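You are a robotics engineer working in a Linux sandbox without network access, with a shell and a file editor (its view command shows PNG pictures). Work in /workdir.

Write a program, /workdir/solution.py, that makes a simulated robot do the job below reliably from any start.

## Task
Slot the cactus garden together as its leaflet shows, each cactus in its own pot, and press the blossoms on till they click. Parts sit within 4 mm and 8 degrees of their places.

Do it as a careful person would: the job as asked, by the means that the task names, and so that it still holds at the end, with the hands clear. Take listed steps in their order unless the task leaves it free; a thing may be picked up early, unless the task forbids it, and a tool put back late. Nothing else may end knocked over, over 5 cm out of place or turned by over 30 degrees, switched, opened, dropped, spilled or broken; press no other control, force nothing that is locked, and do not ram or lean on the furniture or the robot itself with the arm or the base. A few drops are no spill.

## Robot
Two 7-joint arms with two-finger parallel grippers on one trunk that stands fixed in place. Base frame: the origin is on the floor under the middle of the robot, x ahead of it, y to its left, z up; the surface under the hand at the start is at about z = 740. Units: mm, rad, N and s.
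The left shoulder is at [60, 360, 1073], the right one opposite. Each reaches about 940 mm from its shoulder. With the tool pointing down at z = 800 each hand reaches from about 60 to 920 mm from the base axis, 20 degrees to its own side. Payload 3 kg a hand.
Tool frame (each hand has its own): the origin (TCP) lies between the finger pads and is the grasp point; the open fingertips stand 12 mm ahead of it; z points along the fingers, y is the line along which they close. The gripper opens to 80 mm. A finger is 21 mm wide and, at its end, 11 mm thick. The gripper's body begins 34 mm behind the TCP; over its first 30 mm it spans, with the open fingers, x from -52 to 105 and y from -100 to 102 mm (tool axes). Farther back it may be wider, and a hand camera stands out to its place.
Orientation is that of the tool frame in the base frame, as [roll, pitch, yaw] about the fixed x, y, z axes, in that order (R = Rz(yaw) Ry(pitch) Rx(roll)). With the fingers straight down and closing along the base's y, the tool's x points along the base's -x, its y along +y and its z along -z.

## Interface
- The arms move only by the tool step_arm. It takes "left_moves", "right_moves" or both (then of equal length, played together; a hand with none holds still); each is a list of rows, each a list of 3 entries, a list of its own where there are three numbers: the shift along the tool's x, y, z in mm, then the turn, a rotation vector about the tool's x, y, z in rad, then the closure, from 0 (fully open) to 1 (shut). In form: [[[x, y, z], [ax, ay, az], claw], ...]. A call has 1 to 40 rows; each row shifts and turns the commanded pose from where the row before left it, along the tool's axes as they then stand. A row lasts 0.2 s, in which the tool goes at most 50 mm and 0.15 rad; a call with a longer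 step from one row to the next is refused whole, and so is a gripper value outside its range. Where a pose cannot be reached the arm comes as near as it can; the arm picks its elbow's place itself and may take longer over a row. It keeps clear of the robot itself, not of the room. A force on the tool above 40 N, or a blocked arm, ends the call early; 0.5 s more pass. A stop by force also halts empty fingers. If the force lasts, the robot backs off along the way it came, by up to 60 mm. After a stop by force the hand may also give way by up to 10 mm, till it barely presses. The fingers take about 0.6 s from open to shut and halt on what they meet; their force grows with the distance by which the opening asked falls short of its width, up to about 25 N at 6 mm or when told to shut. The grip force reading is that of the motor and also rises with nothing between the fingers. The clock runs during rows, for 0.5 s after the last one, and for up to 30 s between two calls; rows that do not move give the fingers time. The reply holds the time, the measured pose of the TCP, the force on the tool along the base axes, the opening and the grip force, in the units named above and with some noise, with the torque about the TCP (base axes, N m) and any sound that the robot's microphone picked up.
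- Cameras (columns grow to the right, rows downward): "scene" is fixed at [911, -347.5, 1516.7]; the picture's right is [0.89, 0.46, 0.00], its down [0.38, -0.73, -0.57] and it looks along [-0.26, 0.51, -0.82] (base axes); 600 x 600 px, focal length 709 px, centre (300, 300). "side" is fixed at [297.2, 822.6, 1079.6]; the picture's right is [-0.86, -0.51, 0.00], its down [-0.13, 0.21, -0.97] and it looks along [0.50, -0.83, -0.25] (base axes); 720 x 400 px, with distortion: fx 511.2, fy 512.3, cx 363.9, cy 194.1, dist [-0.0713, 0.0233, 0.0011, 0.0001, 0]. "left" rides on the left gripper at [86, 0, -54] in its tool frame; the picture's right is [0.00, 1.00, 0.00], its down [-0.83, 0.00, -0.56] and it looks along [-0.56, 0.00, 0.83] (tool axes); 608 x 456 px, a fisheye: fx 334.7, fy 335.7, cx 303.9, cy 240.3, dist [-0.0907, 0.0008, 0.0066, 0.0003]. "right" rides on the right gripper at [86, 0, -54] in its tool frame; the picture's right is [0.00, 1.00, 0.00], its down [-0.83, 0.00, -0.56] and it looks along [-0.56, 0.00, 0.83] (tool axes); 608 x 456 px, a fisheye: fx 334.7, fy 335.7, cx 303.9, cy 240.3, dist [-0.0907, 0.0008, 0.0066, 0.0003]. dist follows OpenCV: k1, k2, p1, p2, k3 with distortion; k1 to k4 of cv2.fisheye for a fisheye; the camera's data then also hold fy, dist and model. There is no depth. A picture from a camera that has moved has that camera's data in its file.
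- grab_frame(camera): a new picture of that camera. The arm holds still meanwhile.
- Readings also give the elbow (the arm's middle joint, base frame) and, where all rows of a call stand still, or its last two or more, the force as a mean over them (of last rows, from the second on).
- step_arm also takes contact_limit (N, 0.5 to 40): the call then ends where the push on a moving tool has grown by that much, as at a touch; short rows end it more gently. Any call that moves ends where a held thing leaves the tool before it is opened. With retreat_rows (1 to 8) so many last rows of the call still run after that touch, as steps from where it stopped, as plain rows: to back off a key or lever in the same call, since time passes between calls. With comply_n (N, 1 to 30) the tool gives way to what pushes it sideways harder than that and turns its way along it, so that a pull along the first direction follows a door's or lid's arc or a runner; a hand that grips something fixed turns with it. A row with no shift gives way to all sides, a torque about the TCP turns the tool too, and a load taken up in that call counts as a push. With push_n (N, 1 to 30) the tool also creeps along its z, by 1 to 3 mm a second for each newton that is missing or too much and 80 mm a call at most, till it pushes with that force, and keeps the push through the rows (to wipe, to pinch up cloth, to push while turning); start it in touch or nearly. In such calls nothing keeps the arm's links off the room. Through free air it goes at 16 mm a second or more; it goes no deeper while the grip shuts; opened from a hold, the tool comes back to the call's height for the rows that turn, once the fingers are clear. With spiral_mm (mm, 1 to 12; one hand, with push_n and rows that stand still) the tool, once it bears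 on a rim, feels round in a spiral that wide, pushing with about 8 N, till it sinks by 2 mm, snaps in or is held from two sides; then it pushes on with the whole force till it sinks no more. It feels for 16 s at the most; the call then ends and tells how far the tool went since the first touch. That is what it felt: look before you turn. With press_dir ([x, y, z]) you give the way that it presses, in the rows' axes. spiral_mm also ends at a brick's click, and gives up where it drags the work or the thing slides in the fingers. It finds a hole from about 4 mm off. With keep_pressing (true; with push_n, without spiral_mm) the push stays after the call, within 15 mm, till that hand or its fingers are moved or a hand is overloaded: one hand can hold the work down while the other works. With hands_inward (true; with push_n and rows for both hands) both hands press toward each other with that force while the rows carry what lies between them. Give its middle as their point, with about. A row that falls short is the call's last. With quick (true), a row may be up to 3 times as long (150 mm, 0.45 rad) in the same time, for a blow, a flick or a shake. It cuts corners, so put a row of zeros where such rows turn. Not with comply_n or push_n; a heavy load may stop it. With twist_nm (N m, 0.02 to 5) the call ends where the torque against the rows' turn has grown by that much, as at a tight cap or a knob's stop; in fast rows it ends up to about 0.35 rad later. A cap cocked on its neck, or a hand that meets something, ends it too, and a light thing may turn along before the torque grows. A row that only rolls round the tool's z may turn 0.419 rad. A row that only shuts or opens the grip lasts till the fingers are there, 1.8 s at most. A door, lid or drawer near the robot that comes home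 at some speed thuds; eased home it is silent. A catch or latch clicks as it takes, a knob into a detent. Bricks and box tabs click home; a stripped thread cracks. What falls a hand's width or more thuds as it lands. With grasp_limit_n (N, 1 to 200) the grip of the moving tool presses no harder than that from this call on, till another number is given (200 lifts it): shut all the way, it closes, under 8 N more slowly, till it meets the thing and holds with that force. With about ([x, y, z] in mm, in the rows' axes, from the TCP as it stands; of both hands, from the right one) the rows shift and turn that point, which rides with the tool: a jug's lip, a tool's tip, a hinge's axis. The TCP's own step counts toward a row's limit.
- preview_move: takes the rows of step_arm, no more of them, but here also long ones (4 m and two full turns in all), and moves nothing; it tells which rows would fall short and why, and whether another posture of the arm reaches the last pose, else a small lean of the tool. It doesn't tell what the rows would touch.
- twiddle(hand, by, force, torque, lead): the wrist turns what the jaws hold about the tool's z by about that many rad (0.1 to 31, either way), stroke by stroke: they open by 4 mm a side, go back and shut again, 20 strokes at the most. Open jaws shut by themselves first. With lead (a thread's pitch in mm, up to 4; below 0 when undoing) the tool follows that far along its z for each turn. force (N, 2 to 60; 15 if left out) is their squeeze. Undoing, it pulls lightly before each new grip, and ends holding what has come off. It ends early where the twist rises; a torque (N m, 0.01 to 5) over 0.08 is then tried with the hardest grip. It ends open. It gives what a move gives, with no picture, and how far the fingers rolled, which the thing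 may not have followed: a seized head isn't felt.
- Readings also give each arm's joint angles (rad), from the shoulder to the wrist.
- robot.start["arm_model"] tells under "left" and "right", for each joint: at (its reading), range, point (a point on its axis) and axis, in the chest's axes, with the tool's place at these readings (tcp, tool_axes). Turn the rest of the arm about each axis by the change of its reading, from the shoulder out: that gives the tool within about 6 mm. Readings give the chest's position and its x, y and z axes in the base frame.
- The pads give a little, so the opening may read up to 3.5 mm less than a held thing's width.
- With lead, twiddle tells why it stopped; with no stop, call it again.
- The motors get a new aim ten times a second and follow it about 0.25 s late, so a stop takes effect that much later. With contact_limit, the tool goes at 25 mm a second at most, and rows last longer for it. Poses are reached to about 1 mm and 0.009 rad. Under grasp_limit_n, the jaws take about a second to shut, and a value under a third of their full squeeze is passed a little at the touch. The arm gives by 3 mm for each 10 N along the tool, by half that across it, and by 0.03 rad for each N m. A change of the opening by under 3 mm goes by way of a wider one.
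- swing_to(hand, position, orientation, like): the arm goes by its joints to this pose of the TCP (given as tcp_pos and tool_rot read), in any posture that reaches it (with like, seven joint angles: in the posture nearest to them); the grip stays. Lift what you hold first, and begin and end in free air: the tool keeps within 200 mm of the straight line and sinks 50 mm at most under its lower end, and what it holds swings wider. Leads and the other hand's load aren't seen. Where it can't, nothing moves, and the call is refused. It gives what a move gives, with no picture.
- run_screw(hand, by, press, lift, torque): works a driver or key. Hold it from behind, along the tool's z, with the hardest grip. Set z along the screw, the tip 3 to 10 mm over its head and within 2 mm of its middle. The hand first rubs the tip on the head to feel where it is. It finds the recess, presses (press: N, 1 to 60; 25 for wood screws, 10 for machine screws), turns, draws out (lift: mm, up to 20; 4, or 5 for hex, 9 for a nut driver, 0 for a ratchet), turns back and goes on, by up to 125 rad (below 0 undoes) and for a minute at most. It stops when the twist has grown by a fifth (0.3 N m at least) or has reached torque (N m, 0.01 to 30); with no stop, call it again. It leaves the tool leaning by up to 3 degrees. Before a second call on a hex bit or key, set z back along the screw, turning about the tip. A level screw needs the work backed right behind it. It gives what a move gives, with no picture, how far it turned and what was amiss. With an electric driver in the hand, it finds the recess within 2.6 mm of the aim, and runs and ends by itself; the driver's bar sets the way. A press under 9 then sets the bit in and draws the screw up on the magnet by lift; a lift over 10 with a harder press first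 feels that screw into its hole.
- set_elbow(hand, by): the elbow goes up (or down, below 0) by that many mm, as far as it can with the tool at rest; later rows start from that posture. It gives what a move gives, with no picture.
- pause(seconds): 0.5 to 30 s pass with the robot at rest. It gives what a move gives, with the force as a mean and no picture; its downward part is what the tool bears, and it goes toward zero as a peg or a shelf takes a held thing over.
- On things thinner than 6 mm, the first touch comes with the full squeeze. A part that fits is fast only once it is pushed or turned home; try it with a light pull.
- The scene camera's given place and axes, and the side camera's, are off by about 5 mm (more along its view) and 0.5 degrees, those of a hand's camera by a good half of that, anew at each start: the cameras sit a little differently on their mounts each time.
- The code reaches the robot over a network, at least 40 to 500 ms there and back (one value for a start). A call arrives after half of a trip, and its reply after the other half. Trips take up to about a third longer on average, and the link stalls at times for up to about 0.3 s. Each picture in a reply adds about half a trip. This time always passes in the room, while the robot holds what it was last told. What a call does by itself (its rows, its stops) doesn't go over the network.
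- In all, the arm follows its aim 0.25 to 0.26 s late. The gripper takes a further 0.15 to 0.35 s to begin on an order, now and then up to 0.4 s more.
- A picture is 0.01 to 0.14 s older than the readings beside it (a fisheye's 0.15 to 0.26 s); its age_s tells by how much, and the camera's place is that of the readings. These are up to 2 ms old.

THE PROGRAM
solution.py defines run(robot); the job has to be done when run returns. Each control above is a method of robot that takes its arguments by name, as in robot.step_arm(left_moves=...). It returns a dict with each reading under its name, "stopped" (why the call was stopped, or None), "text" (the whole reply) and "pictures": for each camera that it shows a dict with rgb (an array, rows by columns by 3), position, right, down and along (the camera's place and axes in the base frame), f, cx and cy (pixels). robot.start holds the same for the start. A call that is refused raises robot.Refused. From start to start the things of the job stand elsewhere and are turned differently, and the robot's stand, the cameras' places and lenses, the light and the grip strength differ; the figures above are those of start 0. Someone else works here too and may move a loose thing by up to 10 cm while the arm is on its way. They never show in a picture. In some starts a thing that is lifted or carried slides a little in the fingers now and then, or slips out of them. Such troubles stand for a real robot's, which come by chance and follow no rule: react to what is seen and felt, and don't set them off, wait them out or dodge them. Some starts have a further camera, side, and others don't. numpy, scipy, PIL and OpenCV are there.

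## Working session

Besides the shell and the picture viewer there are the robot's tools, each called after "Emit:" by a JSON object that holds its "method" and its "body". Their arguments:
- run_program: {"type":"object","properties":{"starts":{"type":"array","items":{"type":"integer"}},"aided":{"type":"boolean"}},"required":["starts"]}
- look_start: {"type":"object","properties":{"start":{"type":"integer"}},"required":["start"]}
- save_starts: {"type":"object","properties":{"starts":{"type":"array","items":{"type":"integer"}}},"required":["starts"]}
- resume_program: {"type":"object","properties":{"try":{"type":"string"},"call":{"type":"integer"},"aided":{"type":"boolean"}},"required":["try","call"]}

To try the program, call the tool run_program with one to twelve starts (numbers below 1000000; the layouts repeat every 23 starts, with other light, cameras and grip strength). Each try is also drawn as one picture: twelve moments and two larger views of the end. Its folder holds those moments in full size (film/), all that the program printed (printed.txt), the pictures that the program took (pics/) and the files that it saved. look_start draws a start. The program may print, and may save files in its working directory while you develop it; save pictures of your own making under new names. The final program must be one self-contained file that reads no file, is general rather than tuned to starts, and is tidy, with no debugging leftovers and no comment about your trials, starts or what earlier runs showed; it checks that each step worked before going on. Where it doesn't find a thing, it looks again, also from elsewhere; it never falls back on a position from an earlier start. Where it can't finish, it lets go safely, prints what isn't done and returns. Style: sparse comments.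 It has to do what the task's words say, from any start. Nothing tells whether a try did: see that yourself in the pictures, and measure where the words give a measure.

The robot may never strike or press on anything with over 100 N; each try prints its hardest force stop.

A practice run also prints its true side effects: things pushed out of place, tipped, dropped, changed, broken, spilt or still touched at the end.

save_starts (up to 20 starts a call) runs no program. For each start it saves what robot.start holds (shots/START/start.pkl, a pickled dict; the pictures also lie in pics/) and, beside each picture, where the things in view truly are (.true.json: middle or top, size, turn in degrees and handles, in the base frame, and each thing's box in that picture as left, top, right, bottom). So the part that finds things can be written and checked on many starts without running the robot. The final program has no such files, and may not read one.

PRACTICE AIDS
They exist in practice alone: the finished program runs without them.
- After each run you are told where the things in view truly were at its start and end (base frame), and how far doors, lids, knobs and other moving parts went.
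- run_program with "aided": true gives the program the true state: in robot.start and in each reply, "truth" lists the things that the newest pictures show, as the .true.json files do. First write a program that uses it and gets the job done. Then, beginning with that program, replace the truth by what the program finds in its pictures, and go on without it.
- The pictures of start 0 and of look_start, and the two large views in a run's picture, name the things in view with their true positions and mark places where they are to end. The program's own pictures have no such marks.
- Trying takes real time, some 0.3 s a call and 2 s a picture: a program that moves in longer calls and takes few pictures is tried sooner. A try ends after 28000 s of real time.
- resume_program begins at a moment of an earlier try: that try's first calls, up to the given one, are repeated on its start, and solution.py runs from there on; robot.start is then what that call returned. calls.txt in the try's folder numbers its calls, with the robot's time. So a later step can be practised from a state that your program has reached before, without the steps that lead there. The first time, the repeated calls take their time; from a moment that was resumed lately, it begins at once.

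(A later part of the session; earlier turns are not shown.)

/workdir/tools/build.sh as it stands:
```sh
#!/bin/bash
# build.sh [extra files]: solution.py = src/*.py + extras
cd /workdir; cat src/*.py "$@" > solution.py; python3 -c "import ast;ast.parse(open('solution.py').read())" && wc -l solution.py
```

Emit:
{"method": "run_program", "body": {"starts": [25,27,29,31,33,34], "aided": true}}

```text
start 25: the program crashed; ended at 423 s after 203 calls; force stops 0; side effects: none; picture: runs/031_start25/film.png
truly, at the start (base frame, mm): garden base middle [705.0, 2.0, 748.0], turned -90.0 degrees; picket fence middle [601.0, -32.0, 780.0], turned -88.0 degrees; yellow sign middle [608.0, 225.0, 768.0], turned -97.0 degrees; blue pot middle [810.0, -146.0, 756.0], turned -94.0 degrees; broad round cactus half middle [658.0, 219.0, 789.0], turned -97.0 degrees; pegged round cactus half middle [776.0, -210.0, 793.0], turned 1.0 degrees; orange pot middle [808.0, 69.0, 756.0], turned -73.0 degrees; broad tall cactus half middle [787.0, 205.0, 801.0], turned -97.0 degrees; pegged tall cactus half middle [777.0, -292.0, 806.0], turned 1.0 degrees; cream pot middle [803.0, -19.0, 756.0], turned 92.0 degrees; broad paddle cactus half middle [722.0, 212.0, 793.0], turned -97.0 degrees; pegged paddle cactus half middle [777.0, -252.0, 796.0], turned 1.0 degrees; pink blossom middle [701.0, -213.0, 769.0], turned 1.0 degrees; pink blossom middle [702.0, -293.0, 769.0], turned 1.0 degrees; pink blossom middle [665.0, -254.0, 769.0], turned 1.0 degrees; slotted block middle [698.0, 215.0, 751.0], turned -97.0 degrees
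truly, at the end (base frame, mm): garden base middle [705.0, 2.0, 748.0], turned -90.0 degrees; picket fence middle [750.0, 3.0, 780.0], turned -90.0 degrees; yellow sign middle [608.0, 225.0, 768.0], turned -97.0 degrees; blue pot middle [669.0, 70.0, 772.0], turned 90.0 degrees; broad round cactus half middle [658.0, 219.0, 789.0], turned -97.0 degrees; pegged round cactus half middle [776.0, -210.0, 793.0], turned 1.0 degrees; orange pot middle [670.0, -11.0, 772.0], turned -179.0 degrees; broad tall cactus half middle [787.0, 205.0, 801.0], turned -97.0 degrees; pegged tall cactus half middle [777.0, -292.0, 806.0], turned 1.0 degrees; cream pot middle [670.0, -94.0, 772.0], turned -90.0 degrees; broad paddle cactus half middle [722.0, 212.0, 793.0], turned -97.0 degrees; pegged paddle cactus half middle [777.0, -252.0, 796.0], turned 1.0 degrees; pink blossom middle [701.0, -213.0, 769.0], turned 1.0 degrees; pink blossom middle [702.0, -293.0, 769.0], turned 1.0 degrees; pink blossom middle [665.0, -254.0, 769.0], turned 1.0 degrees; fence block middle [601.0, -32.0, 748.0], turned -88.0 degrees
Traceback (most recent call last):
  File "solution.py", line 2213, in run
    builder.build(steps)
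    ~~~~~~~~~~~~~^^^^^^^
  File "solution.py", line 2176, in build
    compare(self, self.robot.truth, [job.part.name, 'base'])
    ~~~~~~~^^^^^^^^^^^^^^^^^^^^^^^^^^^^^^^^^^^^^^^^^^^^^^^^^
  File "solution.py", line 2236, in compare
    c = [x for x in truth if x['name'] == true_name(t.name)]
                    ^^^^^
TypeError: 'function' object is not iterable

start 27: the program crashed; ended at 429 s after 171 calls; force stops 0; side effects: none; picture: runs/031_start27/film.png
truly, at the start (base frame, mm): garden base middle [701.0, -23.0, 748.0], turned -89.0 degrees; picket fence middle [592.0, -18.0, 780.0], turned -92.0 degrees; yellow sign middle [627.0, 222.0, 768.0], turned -105.0 degrees; blue pot middle [802.0, -90.0, 756.0], turned -88.0 degrees; broad round cactus half middle [674.0, 209.0, 789.0], turned -105.0 degrees; pegged round cactus half middle [746.0, -219.0, 793.0], turned -9.0 degrees; orange pot middle [805.0, 86.0, 756.0], turned -80.0 degrees; broad tall cactus half middle [800.0, 174.0, 801.0], turned -105.0 degrees; pegged tall cactus half middle [733.0, -299.0, 806.0], turned -9.0 degrees; cream pot middle [797.0, -4.0, 756.0], turned -88.0 degrees; broad paddle cactus half middle [737.0, 192.0, 793.0], turned -105.0 degrees; pegged paddle cactus half middle [739.0, -260.0, 796.0], turned -9.0 degrees; pink blossom middle [671.0, -209.0, 769.0], turned -9.0 degrees; pink blossom middle [659.0, -288.0, 769.0], turned -9.0 degrees; pink blossom middle [629.0, -243.0, 769.0], turned -9.0 degrees; slotted block middle [690.0, -252.0, 753.0], turned -99.0 degrees
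truly, at the end (base frame, mm): garden base middle [701.0, -23.0, 748.0], turned -89.0 degrees; picket fence middle [745.0, -22.0, 780.0], turned -89.0 degrees; yellow sign middle [627.0, 222.0, 768.0], turned -105.0 degrees; blue pot middle [663.0, 72.0, 772.0], turned 121.0 degrees; broad round cactus half middle [674.0, 209.0, 789.0], turned -105.0 degrees; pegged round cactus half middle [746.0, -219.0, 793.0], turned -9.0 degrees; orange pot middle [801.0, 16.0, 756.0], turned -80.0 degrees; broad tall cactus half middle [800.0, 174.0, 801.0], turned -105.0 degrees; pegged tall cactus half middle [733.0, -299.0, 806.0], turned -9.0 degrees; cream pot middle [666.0, -120.0, 772.0], turned 76.0 degrees; broad paddle cactus half middle [737.0, 192.0, 793.0], turned -105.0 degrees; pegged paddle cactus half middle [739.0, -260.0, 796.0], turned -9.0 degrees; pink blossom middle [671.0, -209.0, 769.0], turned -9.0 degrees; pink blossom middle [659.0, -288.0, 769.0], turned -9.0 degrees; pink blossom middle [629.0, -243.0, 769.0], turned -9.0 degrees; fence block middle [592.0, -18.0, 748.0], turned -92.0 degrees
Traceback (most recent call last):
  File "solution.py", line 2213, in run
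    builder.build(steps)
    ~~~~~~~~~~~~~^^^^^^^
  File "solution.py", line 2176, in build
    compare(self, self.robot.truth, [job.part.name, 'base'])
    ~~~~~~~^^^^^^^^^^^^^^^^^^^^^^^^^^^^^^^^^^^^^^^^^^^^^^^^^
  File "solution.py", line 2236, in compare
    c = [x for x in truth if x['name'] == true_name(t.name)]
                    ^^^^^
TypeError: 'function' object is not iterable

start 29: the program crashed; ended at 218 s after 100 calls; force stops 0; side effects: none; picture: runs/031_start29/film.png
truly, at the start (base frame, mm): garden base middle [705.0, 134.0, 748.0], turned -89.0 degrees; picket fence middle [599.0, 159.0, 780.0], turned -83.0 degrees; yellow sign middle [591.0, 397.0, 768.0], turned -91.0 degrees; blue pot middle [809.0, 38.0, 756.0], turned -88.0 degrees; broad round cactus half middle [641.0, 396.0, 789.0], turned -91.0 degrees; pegged round cactus half middle [731.0, -56.0, 793.0], turned 2.0 degrees; orange pot middle [808.0, 274.0, 756.0], turned -88.0 degrees; broad tall cactus half middle [771.0, 394.0, 801.0], turned -91.0 degrees; pegged tall cactus half middle [734.0, -137.0, 806.0], turned 2.0 degrees; cream pot middle [801.0, 109.0, 756.0], turned -88.0 degrees; broad paddle cactus half middle [706.0, 395.0, 793.0], turned -91.0 degrees; pegged paddle cactus half middle [733.0, -98.0, 796.0], turned 2.0 degrees; pink blossom middle [656.0, -61.0, 769.0], turned 2.0 degrees; pink blossom middle [659.0, -141.0, 769.0], turned 2.0 degrees; pink blossom middle [621.0, -102.0, 769.0], turned 2.0 degrees; black roller middle [665.0, -244.0, 761.0], turned -90.0 degrees
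truly, at the end (base frame, mm): garden base middle [705.0, 134.0, 748.0], turned -89.0 degrees; picket fence middle [749.0, 134.0, 780.0], turned -89.0 degrees; yellow sign middle [591.0, 397.0, 768.0], turned -91.0 degrees; blue pot middle [668.0, 229.0, 772.0], turned 106.0 degrees; broad round cactus half middle [641.0, 396.0, 789.0], turned -91.0 degrees; pegged round cactus half middle [731.0, -56.0, 793.0], turned 2.0 degrees; orange pot middle [808.0, 274.0, 756.0], turned -88.0 degrees; broad tall cactus half middle [771.0, 394.0, 801.0], turned -91.0 degrees; pegged tall cactus half middle [734.0, -137.0, 806.0], turned 2.0 degrees; cream pot middle [801.0, 109.0, 756.0], turned -88.0 degrees; broad paddle cactus half middle [706.0, 395.0, 793.0], turned -91.0 degrees; pegged paddle cactus half middle [733.0, -98.0, 796.0], turned 2.0 degrees; pink blossom middle [656.0, -61.0, 769.0], turned 2.0 degrees; pink blossom middle [659.0, -141.0, 769.0], turned 2.0 degrees; pink blossom middle [621.0, -102.0, 769.0], turned 2.0 degrees; fence block middle [599.0, 159.0, 748.0], turned -83.0 degrees
Traceback (most recent call last):
  File "solution.py", line 2213, in run
    builder.build(steps)
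    ~~~~~~~~~~~~~^^^^^^^
  File "solution.py", line 2176, in build
    compare(self, self.robot.truth, [job.part.name, 'base'])
    ~~~~~~~^^^^^^^^^^^^^^^^^^^^^^^^^^^^^^^^^^^^^^^^^^^^^^^^^
  File "solution.py", line 2236, in compare
    c = [x for x in truth if x['name'] == true_name(t.name)]
                    ^^^^^
TypeError: 'function' object is not iterable

start 31: the program crashed; ended at 372 s after 150 calls; force stops 0; side effects: none; picture: runs/031_start31/film.png
truly, at the start (base frame, mm): garden base middle [716.0, -6.0, 748.0], turned -89.0 degrees; picket fence middle [609.0, -26.0, 780.0], turned -96.0 degrees; yellow sign middle [623.0, 220.0, 768.0], turned -86.0 degrees; blue pot middle [812.0, -103.0, 756.0], turned -90.0 degrees; broad round cactus half middle [672.0, 223.0, 789.0], turned -86.0 degrees; pegged round cactus half middle [759.0, -190.0, 793.0], turned -2.0 degrees; orange pot middle [812.0, 73.0, 756.0], turned -90.0 degrees; broad tall cactus half middle [802.0, 232.0, 801.0], turned -86.0 degrees; pegged tall cactus half middle [757.0, -271.0, 806.0], turned -2.0 degrees; cream pot middle [812.0, -15.0, 756.0], turned -90.0 degrees; broad paddle cactus half middle [737.0, 228.0, 793.0], turned -86.0 degrees; pegged paddle cactus half middle [758.0, -232.0, 796.0], turned -2.0 degrees; pink blossom middle [684.0, -190.0, 769.0], turned -2.0 degrees; pink blossom middle [682.0, -270.0, 769.0], turned -2.0 degrees; pink blossom middle [646.0, -229.0, 769.0], turned -2.0 degrees; black roller middle [665.0, -394.0, 761.0], turned -90.0 degrees
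truly, at the end (base frame, mm): garden base middle [716.0, -6.0, 748.0], turned -89.0 degrees; picket fence middle [761.0, -6.0, 780.0], turned -89.0 degrees; yellow sign middle [623.0, 220.0, 768.0], turned -86.0 degrees; blue pot middle [678.0, 89.0, 772.0], turned 62.0 degrees; broad round cactus half middle [672.0, 223.0, 789.0], turned -86.0 degrees; pegged round cactus half middle [759.0, -190.0, 793.0], turned -2.0 degrees; orange pot middle [801.0, 85.0, 756.0], turned -90.0 degrees; broad tall cactus half middle [802.0, 232.0, 801.0], turned -86.0 degrees; pegged tall cactus half middle [757.0, -271.0, 806.0], turned -2.0 degrees; cream pot middle [681.0, -103.0, 772.0], turned 77.0 degrees; broad paddle cactus half middle [737.0, 228.0, 793.0], turned -86.0 degrees; pegged paddle cactus half middle [758.0, -232.0, 796.0], turned -2.0 degrees; pink blossom middle [684.0, -190.0, 769.0], turned -2.0 degrees; pink blossom middle [682.0, -270.0, 769.0], turned -2.0 degrees; pink blossom middle [646.0, -229.0, 769.0], turned -2.0 degrees; fence block middle [609.0, -26.0, 748.0], turned -96.0 degrees
Traceback (most recent call last):
  File "solution.py", line 2213, in run
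    builder.build(steps)
    ~~~~~~~~~~~~~^^^^^^^
  File "solution.py", line 2176, in build
    compare(self, self.robot.truth, [job.part.name, 'base'])
    ~~~~~~~^^^^^^^^^^^^^^^^^^^^^^^^^^^^^^^^^^^^^^^^^^^^^^^^^
  File "solution.py", line 2236, in compare
    c = [x for x in truth if x['name'] == true_name(t.name)]
                    ^^^^^
TypeError: 'function' object is not iterable

start 33: the program crashed; ended at 136 s after 60 calls; force stops 0; side effects: none; picture: runs/031_start33/film.png
truly, at the start (base frame, mm): garden base middle [580.0, -219.0, 748.0], turned -45.0 degrees; picket fence middle [484.0, -264.0, 780.0], turned -46.0 degrees; yellow sign middle [352.0, -132.0, 768.0], turned -36.0 degrees; blue pot middle [844.0, -319.0, 756.0], turned 144.0 degrees; broad round cactus half middle [381.0, -92.0, 789.0], turned -36.0 degrees; pegged round cactus half middle [718.0, -318.0, 793.0], turned 45.0 degrees; orange pot middle [530.0, 103.0, 756.0], turned -126.0 degrees; broad tall cactus half middle [458.0, 14.0, 801.0], turned -36.0 degrees; pegged tall cactus half middle [775.0, -375.0, 806.0], turned 45.0 degrees; cream pot middle [608.0, -115.0, 756.0], turned -44.0 degrees; broad paddle cactus half middle [420.0, -39.0, 793.0], turned -36.0 degrees; pegged paddle cactus half middle [747.0, -347.0, 796.0], turned 45.0 degrees; pink blossom middle [666.0, -372.0, 769.0], turned 45.0 degrees; pink blossom middle [723.0, -428.0, 769.0], turned 45.0 degrees; pink blossom middle [668.0, -426.0, 769.0], turned 45.0 degrees; slotted block middle [405.0, -59.0, 751.0], turned -36.0 degrees
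truly, at the end (base frame, mm): garden base middle [580.0, -219.0, 748.0], turned -45.0 degrees; picket fence middle [611.0, -188.0, 780.0], turned -45.0 degrees; yellow sign middle [352.0, -132.0, 768.0], turned -36.0 degrees; blue pot middle [844.0, -319.0, 756.0], turned 144.0 degrees; broad round cactus half middle [381.0, -92.0, 789.0], turned -36.0 degrees; pegged round cactus half middle [718.0, -318.0, 793.0], turned 45.0 degrees; orange pot middle [530.0, 103.0, 756.0], turned -126.0 degrees; broad tall cactus half middle [458.0, 14.0, 801.0], turned -36.0 degrees; pegged tall cactus half middle [775.0, -375.0, 806.0], turned 45.0 degrees; cream pot middle [608.0, -115.0, 756.0], turned -44.0 degrees; broad paddle cactus half middle [420.0, -39.0, 793.0], turned -36.0 degrees; pegged paddle cactus half middle [747.0, -347.0, 796.0], turned 45.0 degrees; pink blossom middle [666.0, -372.0, 769.0], turned 45.0 degrees; pink blossom middle [723.0, -428.0, 769.0], turned 45.0 degrees; pink blossom middle [668.0, -426.0, 769.0], turned 45.0 degrees; slotted block middle [405.0, -59.0, 751.0], turned -36.0 degrees
Traceback (most recent call last):
  File "solution.py", line 2213, in run
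    builder.build(steps)
    ~~~~~~~~~~~~~^^^^^^^
  File "solution.py", line 2176, in build
    compare(self, self.robot.truth, [job.part.name, 'base'])
    ~~~~~~~^^^^^^^^^^^^^^^^^^^^^^^^^^^^^^^^^^^^^^^^^^^^^^^^^
  File "solution.py", line 2236, in compare
    c = [x for x in truth if x['name'] == true_name(t.name)]
                    ^^^^^
TypeError: 'function' object is not iterable

start 34: the program crashed; ended at 282 s after 144 calls; force stops 0; side effects: none; picture: runs/031_start34/film.png
truly, at the start (base frame, mm): garden base middle [704.0, -21.0, 748.0], turned -88.0 degrees; picket fence middle [594.0, -25.0, 780.0], turned -92.0 degrees; yellow sign middle [594.0, 213.0, 768.0], turned -88.0 degrees; blue pot middle [799.0, -230.0, 756.0], turned -180.0 degrees; broad round cactus half middle [644.0, 215.0, 789.0], turned -88.0 degrees; pegged round cactus half middle [720.0, -215.0, 793.0], turned -6.0 degrees; orange pot middle [852.0, 252.0, 756.0], turned 54.0 degrees; broad tall cactus half middle [774.0, 219.0, 801.0], turned -88.0 degrees; pegged tall cactus half middle [712.0, -296.0, 806.0], turned -6.0 degrees; cream pot middle [809.0, 2.0, 756.0], turned -93.0 degrees; broad paddle cactus half middle [709.0, 217.0, 793.0], turned -88.0 degrees; pegged paddle cactus half middle [716.0, -257.0, 796.0], turned -6.0 degrees; pink blossom middle [646.0, -208.0, 769.0], turned -6.0 degrees; pink blossom middle [637.0, -288.0, 769.0], turned -6.0 degrees; pink blossom middle [605.0, -244.0, 769.0], turned -6.0 degrees; slotted block middle [666.0, -251.0, 753.0], turned -96.0 degrees
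truly, at the end (base frame, mm): garden base middle [704.0, -20.0, 748.0], turned -88.0 degrees; picket fence middle [748.0, -18.0, 780.0], turned -88.0 degrees; yellow sign middle [594.0, 213.0, 768.0], turned -88.0 degrees; blue pot middle [663.0, 60.0, 772.0], turned -138.0 degrees; broad round cactus half middle [644.0, 215.0, 789.0], turned -88.0 degrees; pegged round cactus half middle [720.0, -215.0, 793.0], turned -6.0 degrees; orange pot middle [668.0, -21.0, 772.0], turned 42.0 degrees; broad tall cactus half middle [774.0, 219.0, 801.0], turned -88.0 degrees; pegged tall cactus half middle [712.0, -296.0, 806.0], turned -6.0 degrees; cream pot middle [810.0, -118.0, 756.0], turned -92.0 degrees; broad paddle cactus half middle [709.0, 217.0, 793.0], turned -88.0 degrees; pegged paddle cactus half middle [716.0, -257.0, 796.0], turned -6.0 degrees; pink blossom middle [646.0, -208.0, 769.0], turned -6.0 degrees; pink blossom middle [637.0, -288.0, 769.0], turned -6.0 degrees; pink blossom middle [605.0, -244.0, 769.0], turned -6.0 degrees; fence block middle [594.0, -25.0, 748.0], turned -92.0 degrees
Traceback (most recent call last):
  File "solution.py", line 2213, in run
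    builder.build(steps)
    ~~~~~~~~~~~~~^^^^^^^
  File "solution.py", line 2176, in build
    compare(self, self.robot.truth, [job.part.name, 'base'])
    ~~~~~~~^^^^^^^^^^^^^^^^^^^^^^^^^^^^^^^^^^^^^^^^^^^^^^^^^
  File "solution.py", line 2236, in compare
    c = [x for x in truth if x['name'] == true_name(t.name)]
                    ^^^^^
TypeError: 'function' object is not iterable
```

```bash
cd /workdir && tools/build.sh exp/dbg.py exp/e6.py exp/e7.py && tail -5 solution.py && python -c "import ast;ast.parse(open('solution.py').read())"
```

```text
2381 solution.py
    print('calls', CALLS[0], 'rss', resource.getrusage(0).ru_maxrss // 1000, 'cpu', round(time.process_time()))
SEED = 0
def DROPS(rng): return []
SEED = 0
def DROPS(rng): return [str(k) for k in rng.choice(['pot', 'broad', 'pegged', 'blossom', 'sign', 'fence', 'broad', 'pegged', 'blossom'], 2, replace=False)]
```

Emit:
{"method": "run_program", "body": {"starts": [25,27,29,31,33,34], "aided": true}}

```text
start 25: the program ran to its end; ended at 1135 s after 612 calls; force stops 0; side effects: none; picture: runs/032_start25/film.png
truly, at the start (base frame, mm): garden base middle [705.0, 2.0, 748.0], turned -90.0 degrees; picket fence middle [601.0, -32.0, 780.0], turned -88.0 degrees; yellow sign middle [608.0, 225.0, 768.0], turned -97.0 degrees; blue pot middle [810.0, -146.0, 756.0], turned -94.0 degrees; broad round cactus half middle [658.0, 219.0, 789.0], turned -97.0 degrees; pegged round cactus half middle [776.0, -210.0, 793.0], turned 1.0 degrees; orange pot middle [808.0, 69.0, 756.0], turned -73.0 degrees; broad tall cactus half middle [787.0, 205.0, 801.0], turned -97.0 degrees; pegged tall cactus half middle [777.0, -292.0, 806.0], turned 1.0 degrees; cream pot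 middle [803.0, -19.0, 756.0], turned 92.0 degrees; broad paddle cactus half middle [722.0, 212.0, 793.0], turned -97.0 degrees; pegged paddle cactus half middle [777.0, -252.0, 796.0], turned 1.0 degrees; pink blossom middle [701.0, -213.0, 769.0], turned 1.0 degrees; pink blossom middle [702.0, -293.0, 769.0], turned 1.0 degrees; pink blossom middle [665.0, -254.0, 769.0], turned 1.0 degrees; slotted block middle [698.0, 215.0, 751.0], turned -97.0 degrees
truly, at the end (base frame, mm): garden base middle [705.0, 2.0, 748.0], turned -90.0 degrees; picket fence middle [749.0, 2.0, 780.0], turned -90.0 degrees; yellow sign middle [607.0, 225.0, 768.0], turned -96.0 degrees; blue pot middle [705.0, 90.0, 766.0], turned 91.0 degrees; broad round cactus half middle [705.0, 90.0, 801.0], turned 92.0 degrees; pegged round cactus half middle [705.0, 90.0, 805.0], turned -179.0 degrees; orange pot middle [705.0, 2.0, 766.0], turned -89.0 degrees; broad tall cactus half middle [705.0, 2.0, 813.0], turned 91.0 degrees; pegged tall cactus half middle [705.0, 1.0, 818.0], turned -179.0 degrees; cream pot middle [705.0, -86.0, 766.0], turned -90.0 degrees; broad paddle cactus half middle [705.0, -86.0, 805.0], turned -90.0 degrees; pegged paddle cactus half middle [705.0, -86.0, 808.0], turned -179.0 degrees; pink blossom middle [665.0, 3.0, 763.0], turned 38.0 degrees; pink blossom middle [705.0, 1.0, 879.0], turned -52.0 degrees; pink blossom middle [705.0, -86.0, 859.0], turned 120.0 degrees; steel roller middle [655.0, -460.0, 761.0], turned -90.0 degrees
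Trying again: the blossom 0 has slipped out of the hand
Not done: blossom 0, sign
calls 612 rss 469 cpu 239

start 27: the program ran to its end; ended at 1014 s after 487 calls; force stops 0; side effects: none; picture: runs/032_start27/film.png
truly, at the start (base frame, mm): garden base middle [701.0, -23.0, 748.0], turned -89.0 degrees; picket fence middle [592.0, -18.0, 780.0], turned -92.0 degrees; yellow sign middle [627.0, 222.0, 768.0], turned -105.0 degrees; blue pot middle [802.0, -90.0, 756.0], turned -88.0 degrees; broad round cactus half middle [674.0, 209.0, 789.0], turned -105.0 degrees; pegged round cactus half middle [746.0, -219.0, 793.0], turned -9.0 degrees; orange pot middle [805.0, 86.0, 756.0], turned -80.0 degrees; broad tall cactus half middle [800.0, 174.0, 801.0], turned -105.0 degrees; pegged tall cactus half middle [733.0, -299.0, 806.0], turned -9.0 degrees; cream pot middle [797.0, -4.0, 756.0], turned -88.0 degrees; broad paddle cactus half middle [737.0, 192.0, 793.0], turned -105.0 degrees; pegged paddle cactus half middle [739.0, -260.0, 796.0], turned -9.0 degrees; pink blossom middle [671.0, -209.0, 769.0], turned -9.0 degrees; pink blossom middle [659.0, -288.0, 769.0], turned -9.0 degrees; pink blossom middle [629.0, -243.0, 769.0], turned -9.0 degrees; slotted block middle [690.0, -252.0, 753.0], turned -99.0 degrees
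truly, at the end (base frame, mm): garden base middle [701.0, -23.0, 748.0], turned -89.0 degrees; picket fence middle [745.0, -22.0, 780.0], turned -89.0 degrees; yellow sign middle [625.0, 223.0, 768.0], turned -106.0 degrees; blue pot middle [698.0, 64.0, 766.0], turned -89.0 degrees; broad round cactus half middle [699.0, 64.0, 801.0], turned -89.0 degrees; pegged round cactus half middle [699.0, 64.0, 805.0], turned -179.0 degrees; orange pot middle [700.0, -23.0, 766.0], turned 92.0 degrees; broad tall cactus half middle [700.0, -23.0, 813.0], turned -88.0 degrees; pegged tall cactus half middle [785.0, -166.0, 742.0], turned -72.0 degrees; cream pot middle [702.0, -111.0, 766.0], turned -89.0 degrees; broad paddle cactus half middle [702.0, -111.0, 805.0], turned 91.0 degrees; pegged paddle cactus half middle [702.0, -111.0, 808.0], turned -179.0 degrees; pink blossom middle [671.0, -210.0, 769.0], turned -9.0 degrees; pink blossom middle [658.0, -289.0, 769.0], turned -9.0 degrees; pink blossom middle [628.0, -244.0, 769.0], turned -10.0 degrees; steel roller middle [655.0, -460.0, 761.0], turned -90.0 degrees
Trying again: the orange pot has slipped out of the hand
Trying again: the pegged tall has slipped out of the hand
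Trying again: the fingers met something at the pegged tall
Not done: pegged tall, blossom 0, blossom 1, blossom 2, sign
calls 487 rss 454 cpu 200

start 29: the program ran to its end; ended at 810 s after 404 calls; force stops 0; side effects: none; picture: runs/032_start29/film.png
truly, at the start (base frame, mm): garden base middle [705.0, 134.0, 748.0], turned -89.0 degrees; picket fence middle [599.0, 159.0, 780.0], turned -83.0 degrees; yellow sign middle [591.0, 397.0, 768.0], turned -91.0 degrees; blue pot middle [809.0, 38.0, 756.0], turned -88.0 degrees; broad round cactus half middle [641.0, 396.0, 789.0], turned -91.0 degrees; pegged round cactus half middle [731.0, -56.0, 793.0], turned 2.0 degrees; orange pot middle [808.0, 274.0, 756.0], turned -88.0 degrees; broad tall cactus half middle [771.0, 394.0, 801.0], turned -91.0 degrees; pegged tall cactus half middle [734.0, -137.0, 806.0], turned 2.0 degrees; cream pot middle [801.0, 109.0, 756.0], turned -88.0 degrees; broad paddle cactus half middle [706.0, 395.0, 793.0], turned -91.0 degrees; pegged paddle cactus half middle [733.0, -98.0, 796.0], turned 2.0 degrees; pink blossom middle [656.0, -61.0, 769.0], turned 2.0 degrees; pink blossom middle [659.0, -141.0, 769.0], turned 2.0 degrees; pink blossom middle [621.0, -102.0, 769.0], turned 2.0 degrees; black roller middle [665.0, -244.0, 761.0], turned -90.0 degrees
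truly, at the end (base frame, mm): garden base middle [705.0, 134.0, 748.0], turned -89.0 degrees; picket fence middle [749.0, 134.0, 780.0], turned -89.0 degrees; yellow sign middle [591.0, 397.0, 768.0], turned -91.0 degrees; blue pot middle [703.0, 221.0, 766.0], turned 91.0 degrees; broad round cactus half middle [703.0, 221.0, 801.0], turned 91.0 degrees; pegged round cactus half middle [703.0, 221.0, 805.0], turned 180.0 degrees; orange pot middle [705.0, 134.0, 766.0], turned 91.0 degrees; broad tall cactus half middle [705.0, 134.0, 813.0], turned 91.0 degrees; pegged tall cactus half middle [813.0, 149.0, 742.0], turned 165.0 degrees; cream pot middle [706.0, 45.0, 766.0], turned -89.0 degrees; broad paddle cactus half middle [706.0, 45.0, 805.0], turned 91.0 degrees; pegged paddle cactus half middle [706.0, 45.0, 808.0], turned 0.0 degrees; pink blossom middle [656.0, -60.0, 769.0], turned 2.0 degrees; pink blossom middle [659.0, -140.0, 769.0], turned 2.0 degrees; pink blossom middle [621.0, -102.0, 769.0], turned 2.0 degrees; steel roller middle [655.0, -310.0, 761.0], turned -90.0 degrees
Trying again: the pegged tall has slipped out of the hand
Not done: pegged tall, blossom 0, blossom 1, blossom 2, sign
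calls 404 rss 465 cpu 168

start 31: the program ran to its end; ended at 963 s after 420 calls; force stops 0; side effects: none; picture: runs/032_start31/film.png
truly, at the start (base frame, mm): garden base middle [716.0, -6.0, 748.0], turned -89.0 degrees; picket fence middle [609.0, -26.0, 780.0], turned -96.0 degrees; yellow sign middle [623.0, 220.0, 768.0], turned -86.0 degrees; blue pot middle [812.0, -103.0, 756.0], turned -90.0 degrees; broad round cactus half middle [672.0, 223.0, 789.0], turned -86.0 degrees; pegged round cactus half middle [759.0, -190.0, 793.0], turned -2.0 degrees; orange pot middle [812.0, 73.0, 756.0], turned -90.0 degrees; broad tall cactus half middle [802.0, 232.0, 801.0], turned -86.0 degrees; pegged tall cactus half middle [757.0, -271.0, 806.0], turned -2.0 degrees; cream pot middle [812.0, -15.0, 756.0], turned -90.0 degrees; broad paddle cactus half middle [737.0, 228.0, 793.0], turned -86.0 degrees; pegged paddle cactus half middle [758.0, -232.0, 796.0], turned -2.0 degrees; pink blossom middle [684.0, -190.0, 769.0], turned -2.0 degrees; pink blossom middle [682.0, -270.0, 769.0], turned -2.0 degrees; pink blossom middle [646.0, -229.0, 769.0], turned -2.0 degrees; black roller middle [665.0, -394.0, 761.0], turned -90.0 degrees
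truly, at the end (base frame, mm): garden base middle [716.0, -6.0, 748.0], turned -89.0 degrees; picket fence middle [759.0, -6.0, 780.0], turned -89.0 degrees; yellow sign middle [622.0, 220.0, 768.0], turned -86.0 degrees; blue pot middle [714.0, 81.0, 766.0], turned -88.0 degrees; broad round cactus half middle [714.0, 82.0, 801.0], turned -88.0 degrees; pegged round cactus half middle [819.0, 98.0, 742.0], turned -2.0 degrees; orange pot middle [716.0, -7.0, 766.0], turned -89.0 degrees; broad tall cactus half middle [716.0, -7.0, 813.0], turned -89.0 degrees; pegged tall cactus half middle [739.0, -132.0, 799.0], turned 1.0 degrees; cream pot middle [718.0, -95.0, 766.0], turned 91.0 degrees; broad paddle cactus half middle [717.0, -95.0, 805.0], turned 92.0 degrees; pegged paddle cactus half middle [758.0, -233.0, 796.0], turned -2.0 degrees; pink blossom middle [684.0, -190.0, 769.0], turned -2.0 degrees; pink blossom middle [682.0, -270.0, 769.0], turned -2.0 degrees; pink blossom middle [646.0, -229.0, 769.0], turned -2.0 degrees; steel roller middle [655.0, -460.0, 761.0], turned -90.0 degrees
Trying again: the pegged tall has slipped out of the hand
Trying again: the pegged round has slipped out of the hand
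Not done: pegged round, pegged tall, pegged paddle, blossom 0, blossom 1, blossom 2, sign
calls 420 rss 467 cpu 409

start 33: the program ran to its end; ended at 1151 s after 666 calls; force stops 0; side effects: none; picture: runs/032_start33/film.png
truly, at the start (base frame, mm): garden base middle [580.0, -219.0, 748.0], turned -45.0 degrees; picket fence middle [484.0, -264.0, 780.0], turned -46.0 degrees; yellow sign middle [352.0, -132.0, 768.0], turned -36.0 degrees; blue pot middle [844.0, -319.0, 756.0], turned 144.0 degrees; broad round cactus half middle [381.0, -92.0, 789.0], turned -36.0 degrees; pegged round cactus half middle [718.0, -318.0, 793.0], turned 45.0 degrees; orange pot middle [530.0, 103.0, 756.0], turned -126.0 degrees; broad tall cactus half middle [458.0, 14.0, 801.0], turned -36.0 degrees; pegged tall cactus half middle [775.0, -375.0, 806.0], turned 45.0 degrees; cream pot middle [608.0, -115.0, 756.0], turned -44.0 degrees; broad paddle cactus half middle [420.0, -39.0, 793.0], turned -36.0 degrees; pegged paddle cactus half middle [747.0, -347.0, 796.0], turned 45.0 degrees; pink blossom middle [666.0, -372.0, 769.0], turned 45.0 degrees; pink blossom middle [723.0, -428.0, 769.0], turned 45.0 degrees; pink blossom middle [668.0, -426.0, 769.0], turned 45.0 degrees; slotted block middle [405.0, -59.0, 751.0], turned -36.0 degrees
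truly, at the end (base frame, mm): garden base middle [583.0, -216.0, 748.0], turned -44.0 degrees; picket fence middle [613.0, -185.0, 780.0], turned -44.0 degrees; yellow sign middle [552.0, -248.0, 762.0], turned 136.0 degrees; blue pot middle [519.0, -155.0, 766.0], turned -44.0 degrees; broad round cactus half middle [519.0, -155.0, 801.0], turned 136.0 degrees; pegged round cactus half middle [518.0, -155.0, 805.0], turned 46.0 degrees; orange pot middle [582.0, -216.0, 766.0], turned -44.0 degrees; broad tall cactus half middle [582.0, -216.0, 813.0], turned -44.0 degrees; pegged tall cactus half middle [582.0, -216.0, 818.0], turned 46.0 degrees; cream pot middle [645.0, -279.0, 766.0], turned 136.0 degrees; broad paddle cactus half middle [646.0, -279.0, 805.0], turned 136.0 degrees; pegged paddle cactus half middle [646.0, -278.0, 808.0], turned 46.0 degrees; pink blossom middle [518.0, -155.0, 853.0], turned -67.0 degrees; pink blossom middle [582.0, -216.0, 879.0], turned 47.0 degrees; pink blossom middle [646.0, -278.0, 859.0], turned -135.0 degrees; fence block middle [484.0, -264.0, 748.0], turned -46.0 degrees
Trying again: the blue pot has slipped out of the hand
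Trying again: no way to the place of the orange pot
Trying again: the broad tall has slipped out of the hand
Trying again: the sign won't go in
The cactus garden is complete.
calls 666 rss 474 cpu 229

start 34: the program ran to its end; ended at 652 s after 360 calls; force stops 0; side effects: none; picture: runs/032_start34/film.png
truly, at the start (base frame, mm): garden base middle [704.0, -21.0, 748.0], turned -88.0 degrees; picket fence middle [594.0, -25.0, 780.0], turned -92.0 degrees; yellow sign middle [594.0, 213.0, 768.0], turned -88.0 degrees; blue pot middle [799.0, -230.0, 756.0], turned -180.0 degrees; broad round cactus half middle [644.0, 215.0, 789.0], turned -88.0 degrees; pegged round cactus half middle [720.0, -215.0, 793.0], turned -6.0 degrees; orange pot middle [852.0, 252.0, 756.0], turned 54.0 degrees; broad tall cactus half middle [774.0, 219.0, 801.0], turned -88.0 degrees; pegged tall cactus half middle [712.0, -296.0, 806.0], turned -6.0 degrees; cream pot middle [809.0, 2.0, 756.0], turned -93.0 degrees; broad paddle cactus half middle [709.0, 217.0, 793.0], turned -88.0 degrees; pegged paddle cactus half middle [716.0, -257.0, 796.0], turned -6.0 degrees; pink blossom middle [646.0, -208.0, 769.0], turned -6.0 degrees; pink blossom middle [637.0, -288.0, 769.0], turned -6.0 degrees; pink blossom middle [605.0, -244.0, 769.0], turned -6.0 degrees; slotted block middle [666.0, -251.0, 753.0], turned -96.0 degrees
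truly, at the end (base frame, mm): garden base middle [705.0, -22.0, 748.0], turned -88.0 degrees; picket fence middle [749.0, -20.0, 780.0], turned -88.0 degrees; yellow sign middle [593.0, 213.0, 768.0], turned -88.0 degrees; blue pot middle [702.0, 66.0, 766.0], turned -88.0 degrees; broad round cactus half middle [643.0, 215.0, 789.0], turned -88.0 degrees; pegged round cactus half middle [720.0, -215.0, 793.0], turned -6.0 degrees; orange pot middle [706.0, -21.0, 766.0], turned 93.0 degrees; broad tall cactus half middle [725.0, 161.0, 789.0], turned -105.0 degrees; pegged tall cactus half middle [711.0, -300.0, 806.0], turned -6.0 degrees; cream pot middle [708.0, -109.0, 766.0], turned -88.0 degrees; broad paddle cactus half middle [707.0, 217.0, 793.0], turned -88.0 degrees; pegged paddle cactus half middle [716.0, -257.0, 796.0], turned -6.0 degrees; pink blossom middle [646.0, -208.0, 769.0], turned -6.0 degrees; pink blossom middle [637.0, -288.0, 769.0], turned -6.0 degrees; pink blossom middle [605.0, -244.0, 769.0], turned -6.0 degrees; steel roller middle [655.0, -460.0, 761.0], turned -90.0 degrees
Trying again: the broad tall has slipped out of the hand
Trying again: the broad tall is not to be seen in its place
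Can't go on: the broad tall is not to be found
Not done: broad round, broad tall, broad paddle, pegged round, pegged tall, pegged paddle, blossom 0, blossom 1, blossom 2, sign
calls 360 rss 456 cpu 151
```

```bash
cd /workdir && ls && wc -l src/*.py exp/*.py && cat tools/build.sh && ls runs 2>/dev/null | tail -20; cat tools/tl.sh tools/lg.sh tools/rp.sh
```

```text
exp
pics
runs
shots
solution.py
src
start0
tools
v
    73 src/a_math.py
   235 src/b_shapes.py
   374 src/c_vision.py
   262 src/d_arm.py
   224 src/e_cell.py
   115 src/f_survey.py
   368 src/g_jobs.py
   569 src/h_work.py
   123 exp/dbg.py
    22 exp/e1.py
    28 exp/e2.py
    36 exp/e3.py
     7 exp/e4.py
    15 exp/e5.py
    36 exp/e6.py
     2 exp/e7.py
    22 exp/e8.py
    31 exp/e9.py
    57 exp/lib0.py
  2599 total
#!/bin/bash
# build.sh [extra files]: solution.py = src/*.py + extras
cd /workdir; cat src/*.py "$@" > solution.py; python3 -c "import ast;ast.parse(open('solution.py').read())" && wc -l solution.py
030_start23
030_start24
030_start26
030_start28
030_start30
030_start37
030_start38
030_start44
031_start25
031_start27
031_start29
031_start31
031_start33
031_start34
032_start25
032_start27
032_start29
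032_start31
032_start33
032_start34
#!/bin/bash
# tl.sh run pattern lines: log from the first match on
echo "=== $1"; grep -v -E '^(leaflet|base \[|  File|    |Traceback|$)' /workdir/runs/$1/log.txt | sed -n "/$2/,\$p" | cut -c1-${W:-170} | awk '!seen[$0]++' | head -${3:-40}
#!/bin/bash
# condensed log
for r in "$@"; do echo "== $r"; grep -v -E '^(leaflet|base \[|  File|    |Traceback|  agree|$| slip|#.*hover)' /workdir/runs/$r/log.txt | cut -c1-${W:-170}; done
#!/bin/bash
# rp.sh run from to: condensed replies
python3 - "$@" <<'PY'
import sys,re
L=open('/workdir/runs/%s/replies.txt'%sys.argv[1]).read().split('\n')
for h,r in zip(L[::2],L[1::2]):
    n=int(h.split()[0])
    if not int(sys.argv[2])<=n<=int(sys.argv[3]): continue
    side='left' if ' L ' in h or "'hand': 'left'" in h else 'right' if ' R ' in h or "'hand': 'right'" in h else None
    h=re.sub(r"\{'hand.*",side or '',h)
    parts=[p.strip() for p in r.split('|')]
    keep=[p.split(': ',1)[1] for p in parts if side and p.startswith(tuple(side+k for k in ('_tcp','_tool','_force','_gripper','_finger')))]
    print(h,*keep,*[p[:230] for p in parts if not p.startswith(('left','right','t:','chest','taken','truth'))])
PY
```

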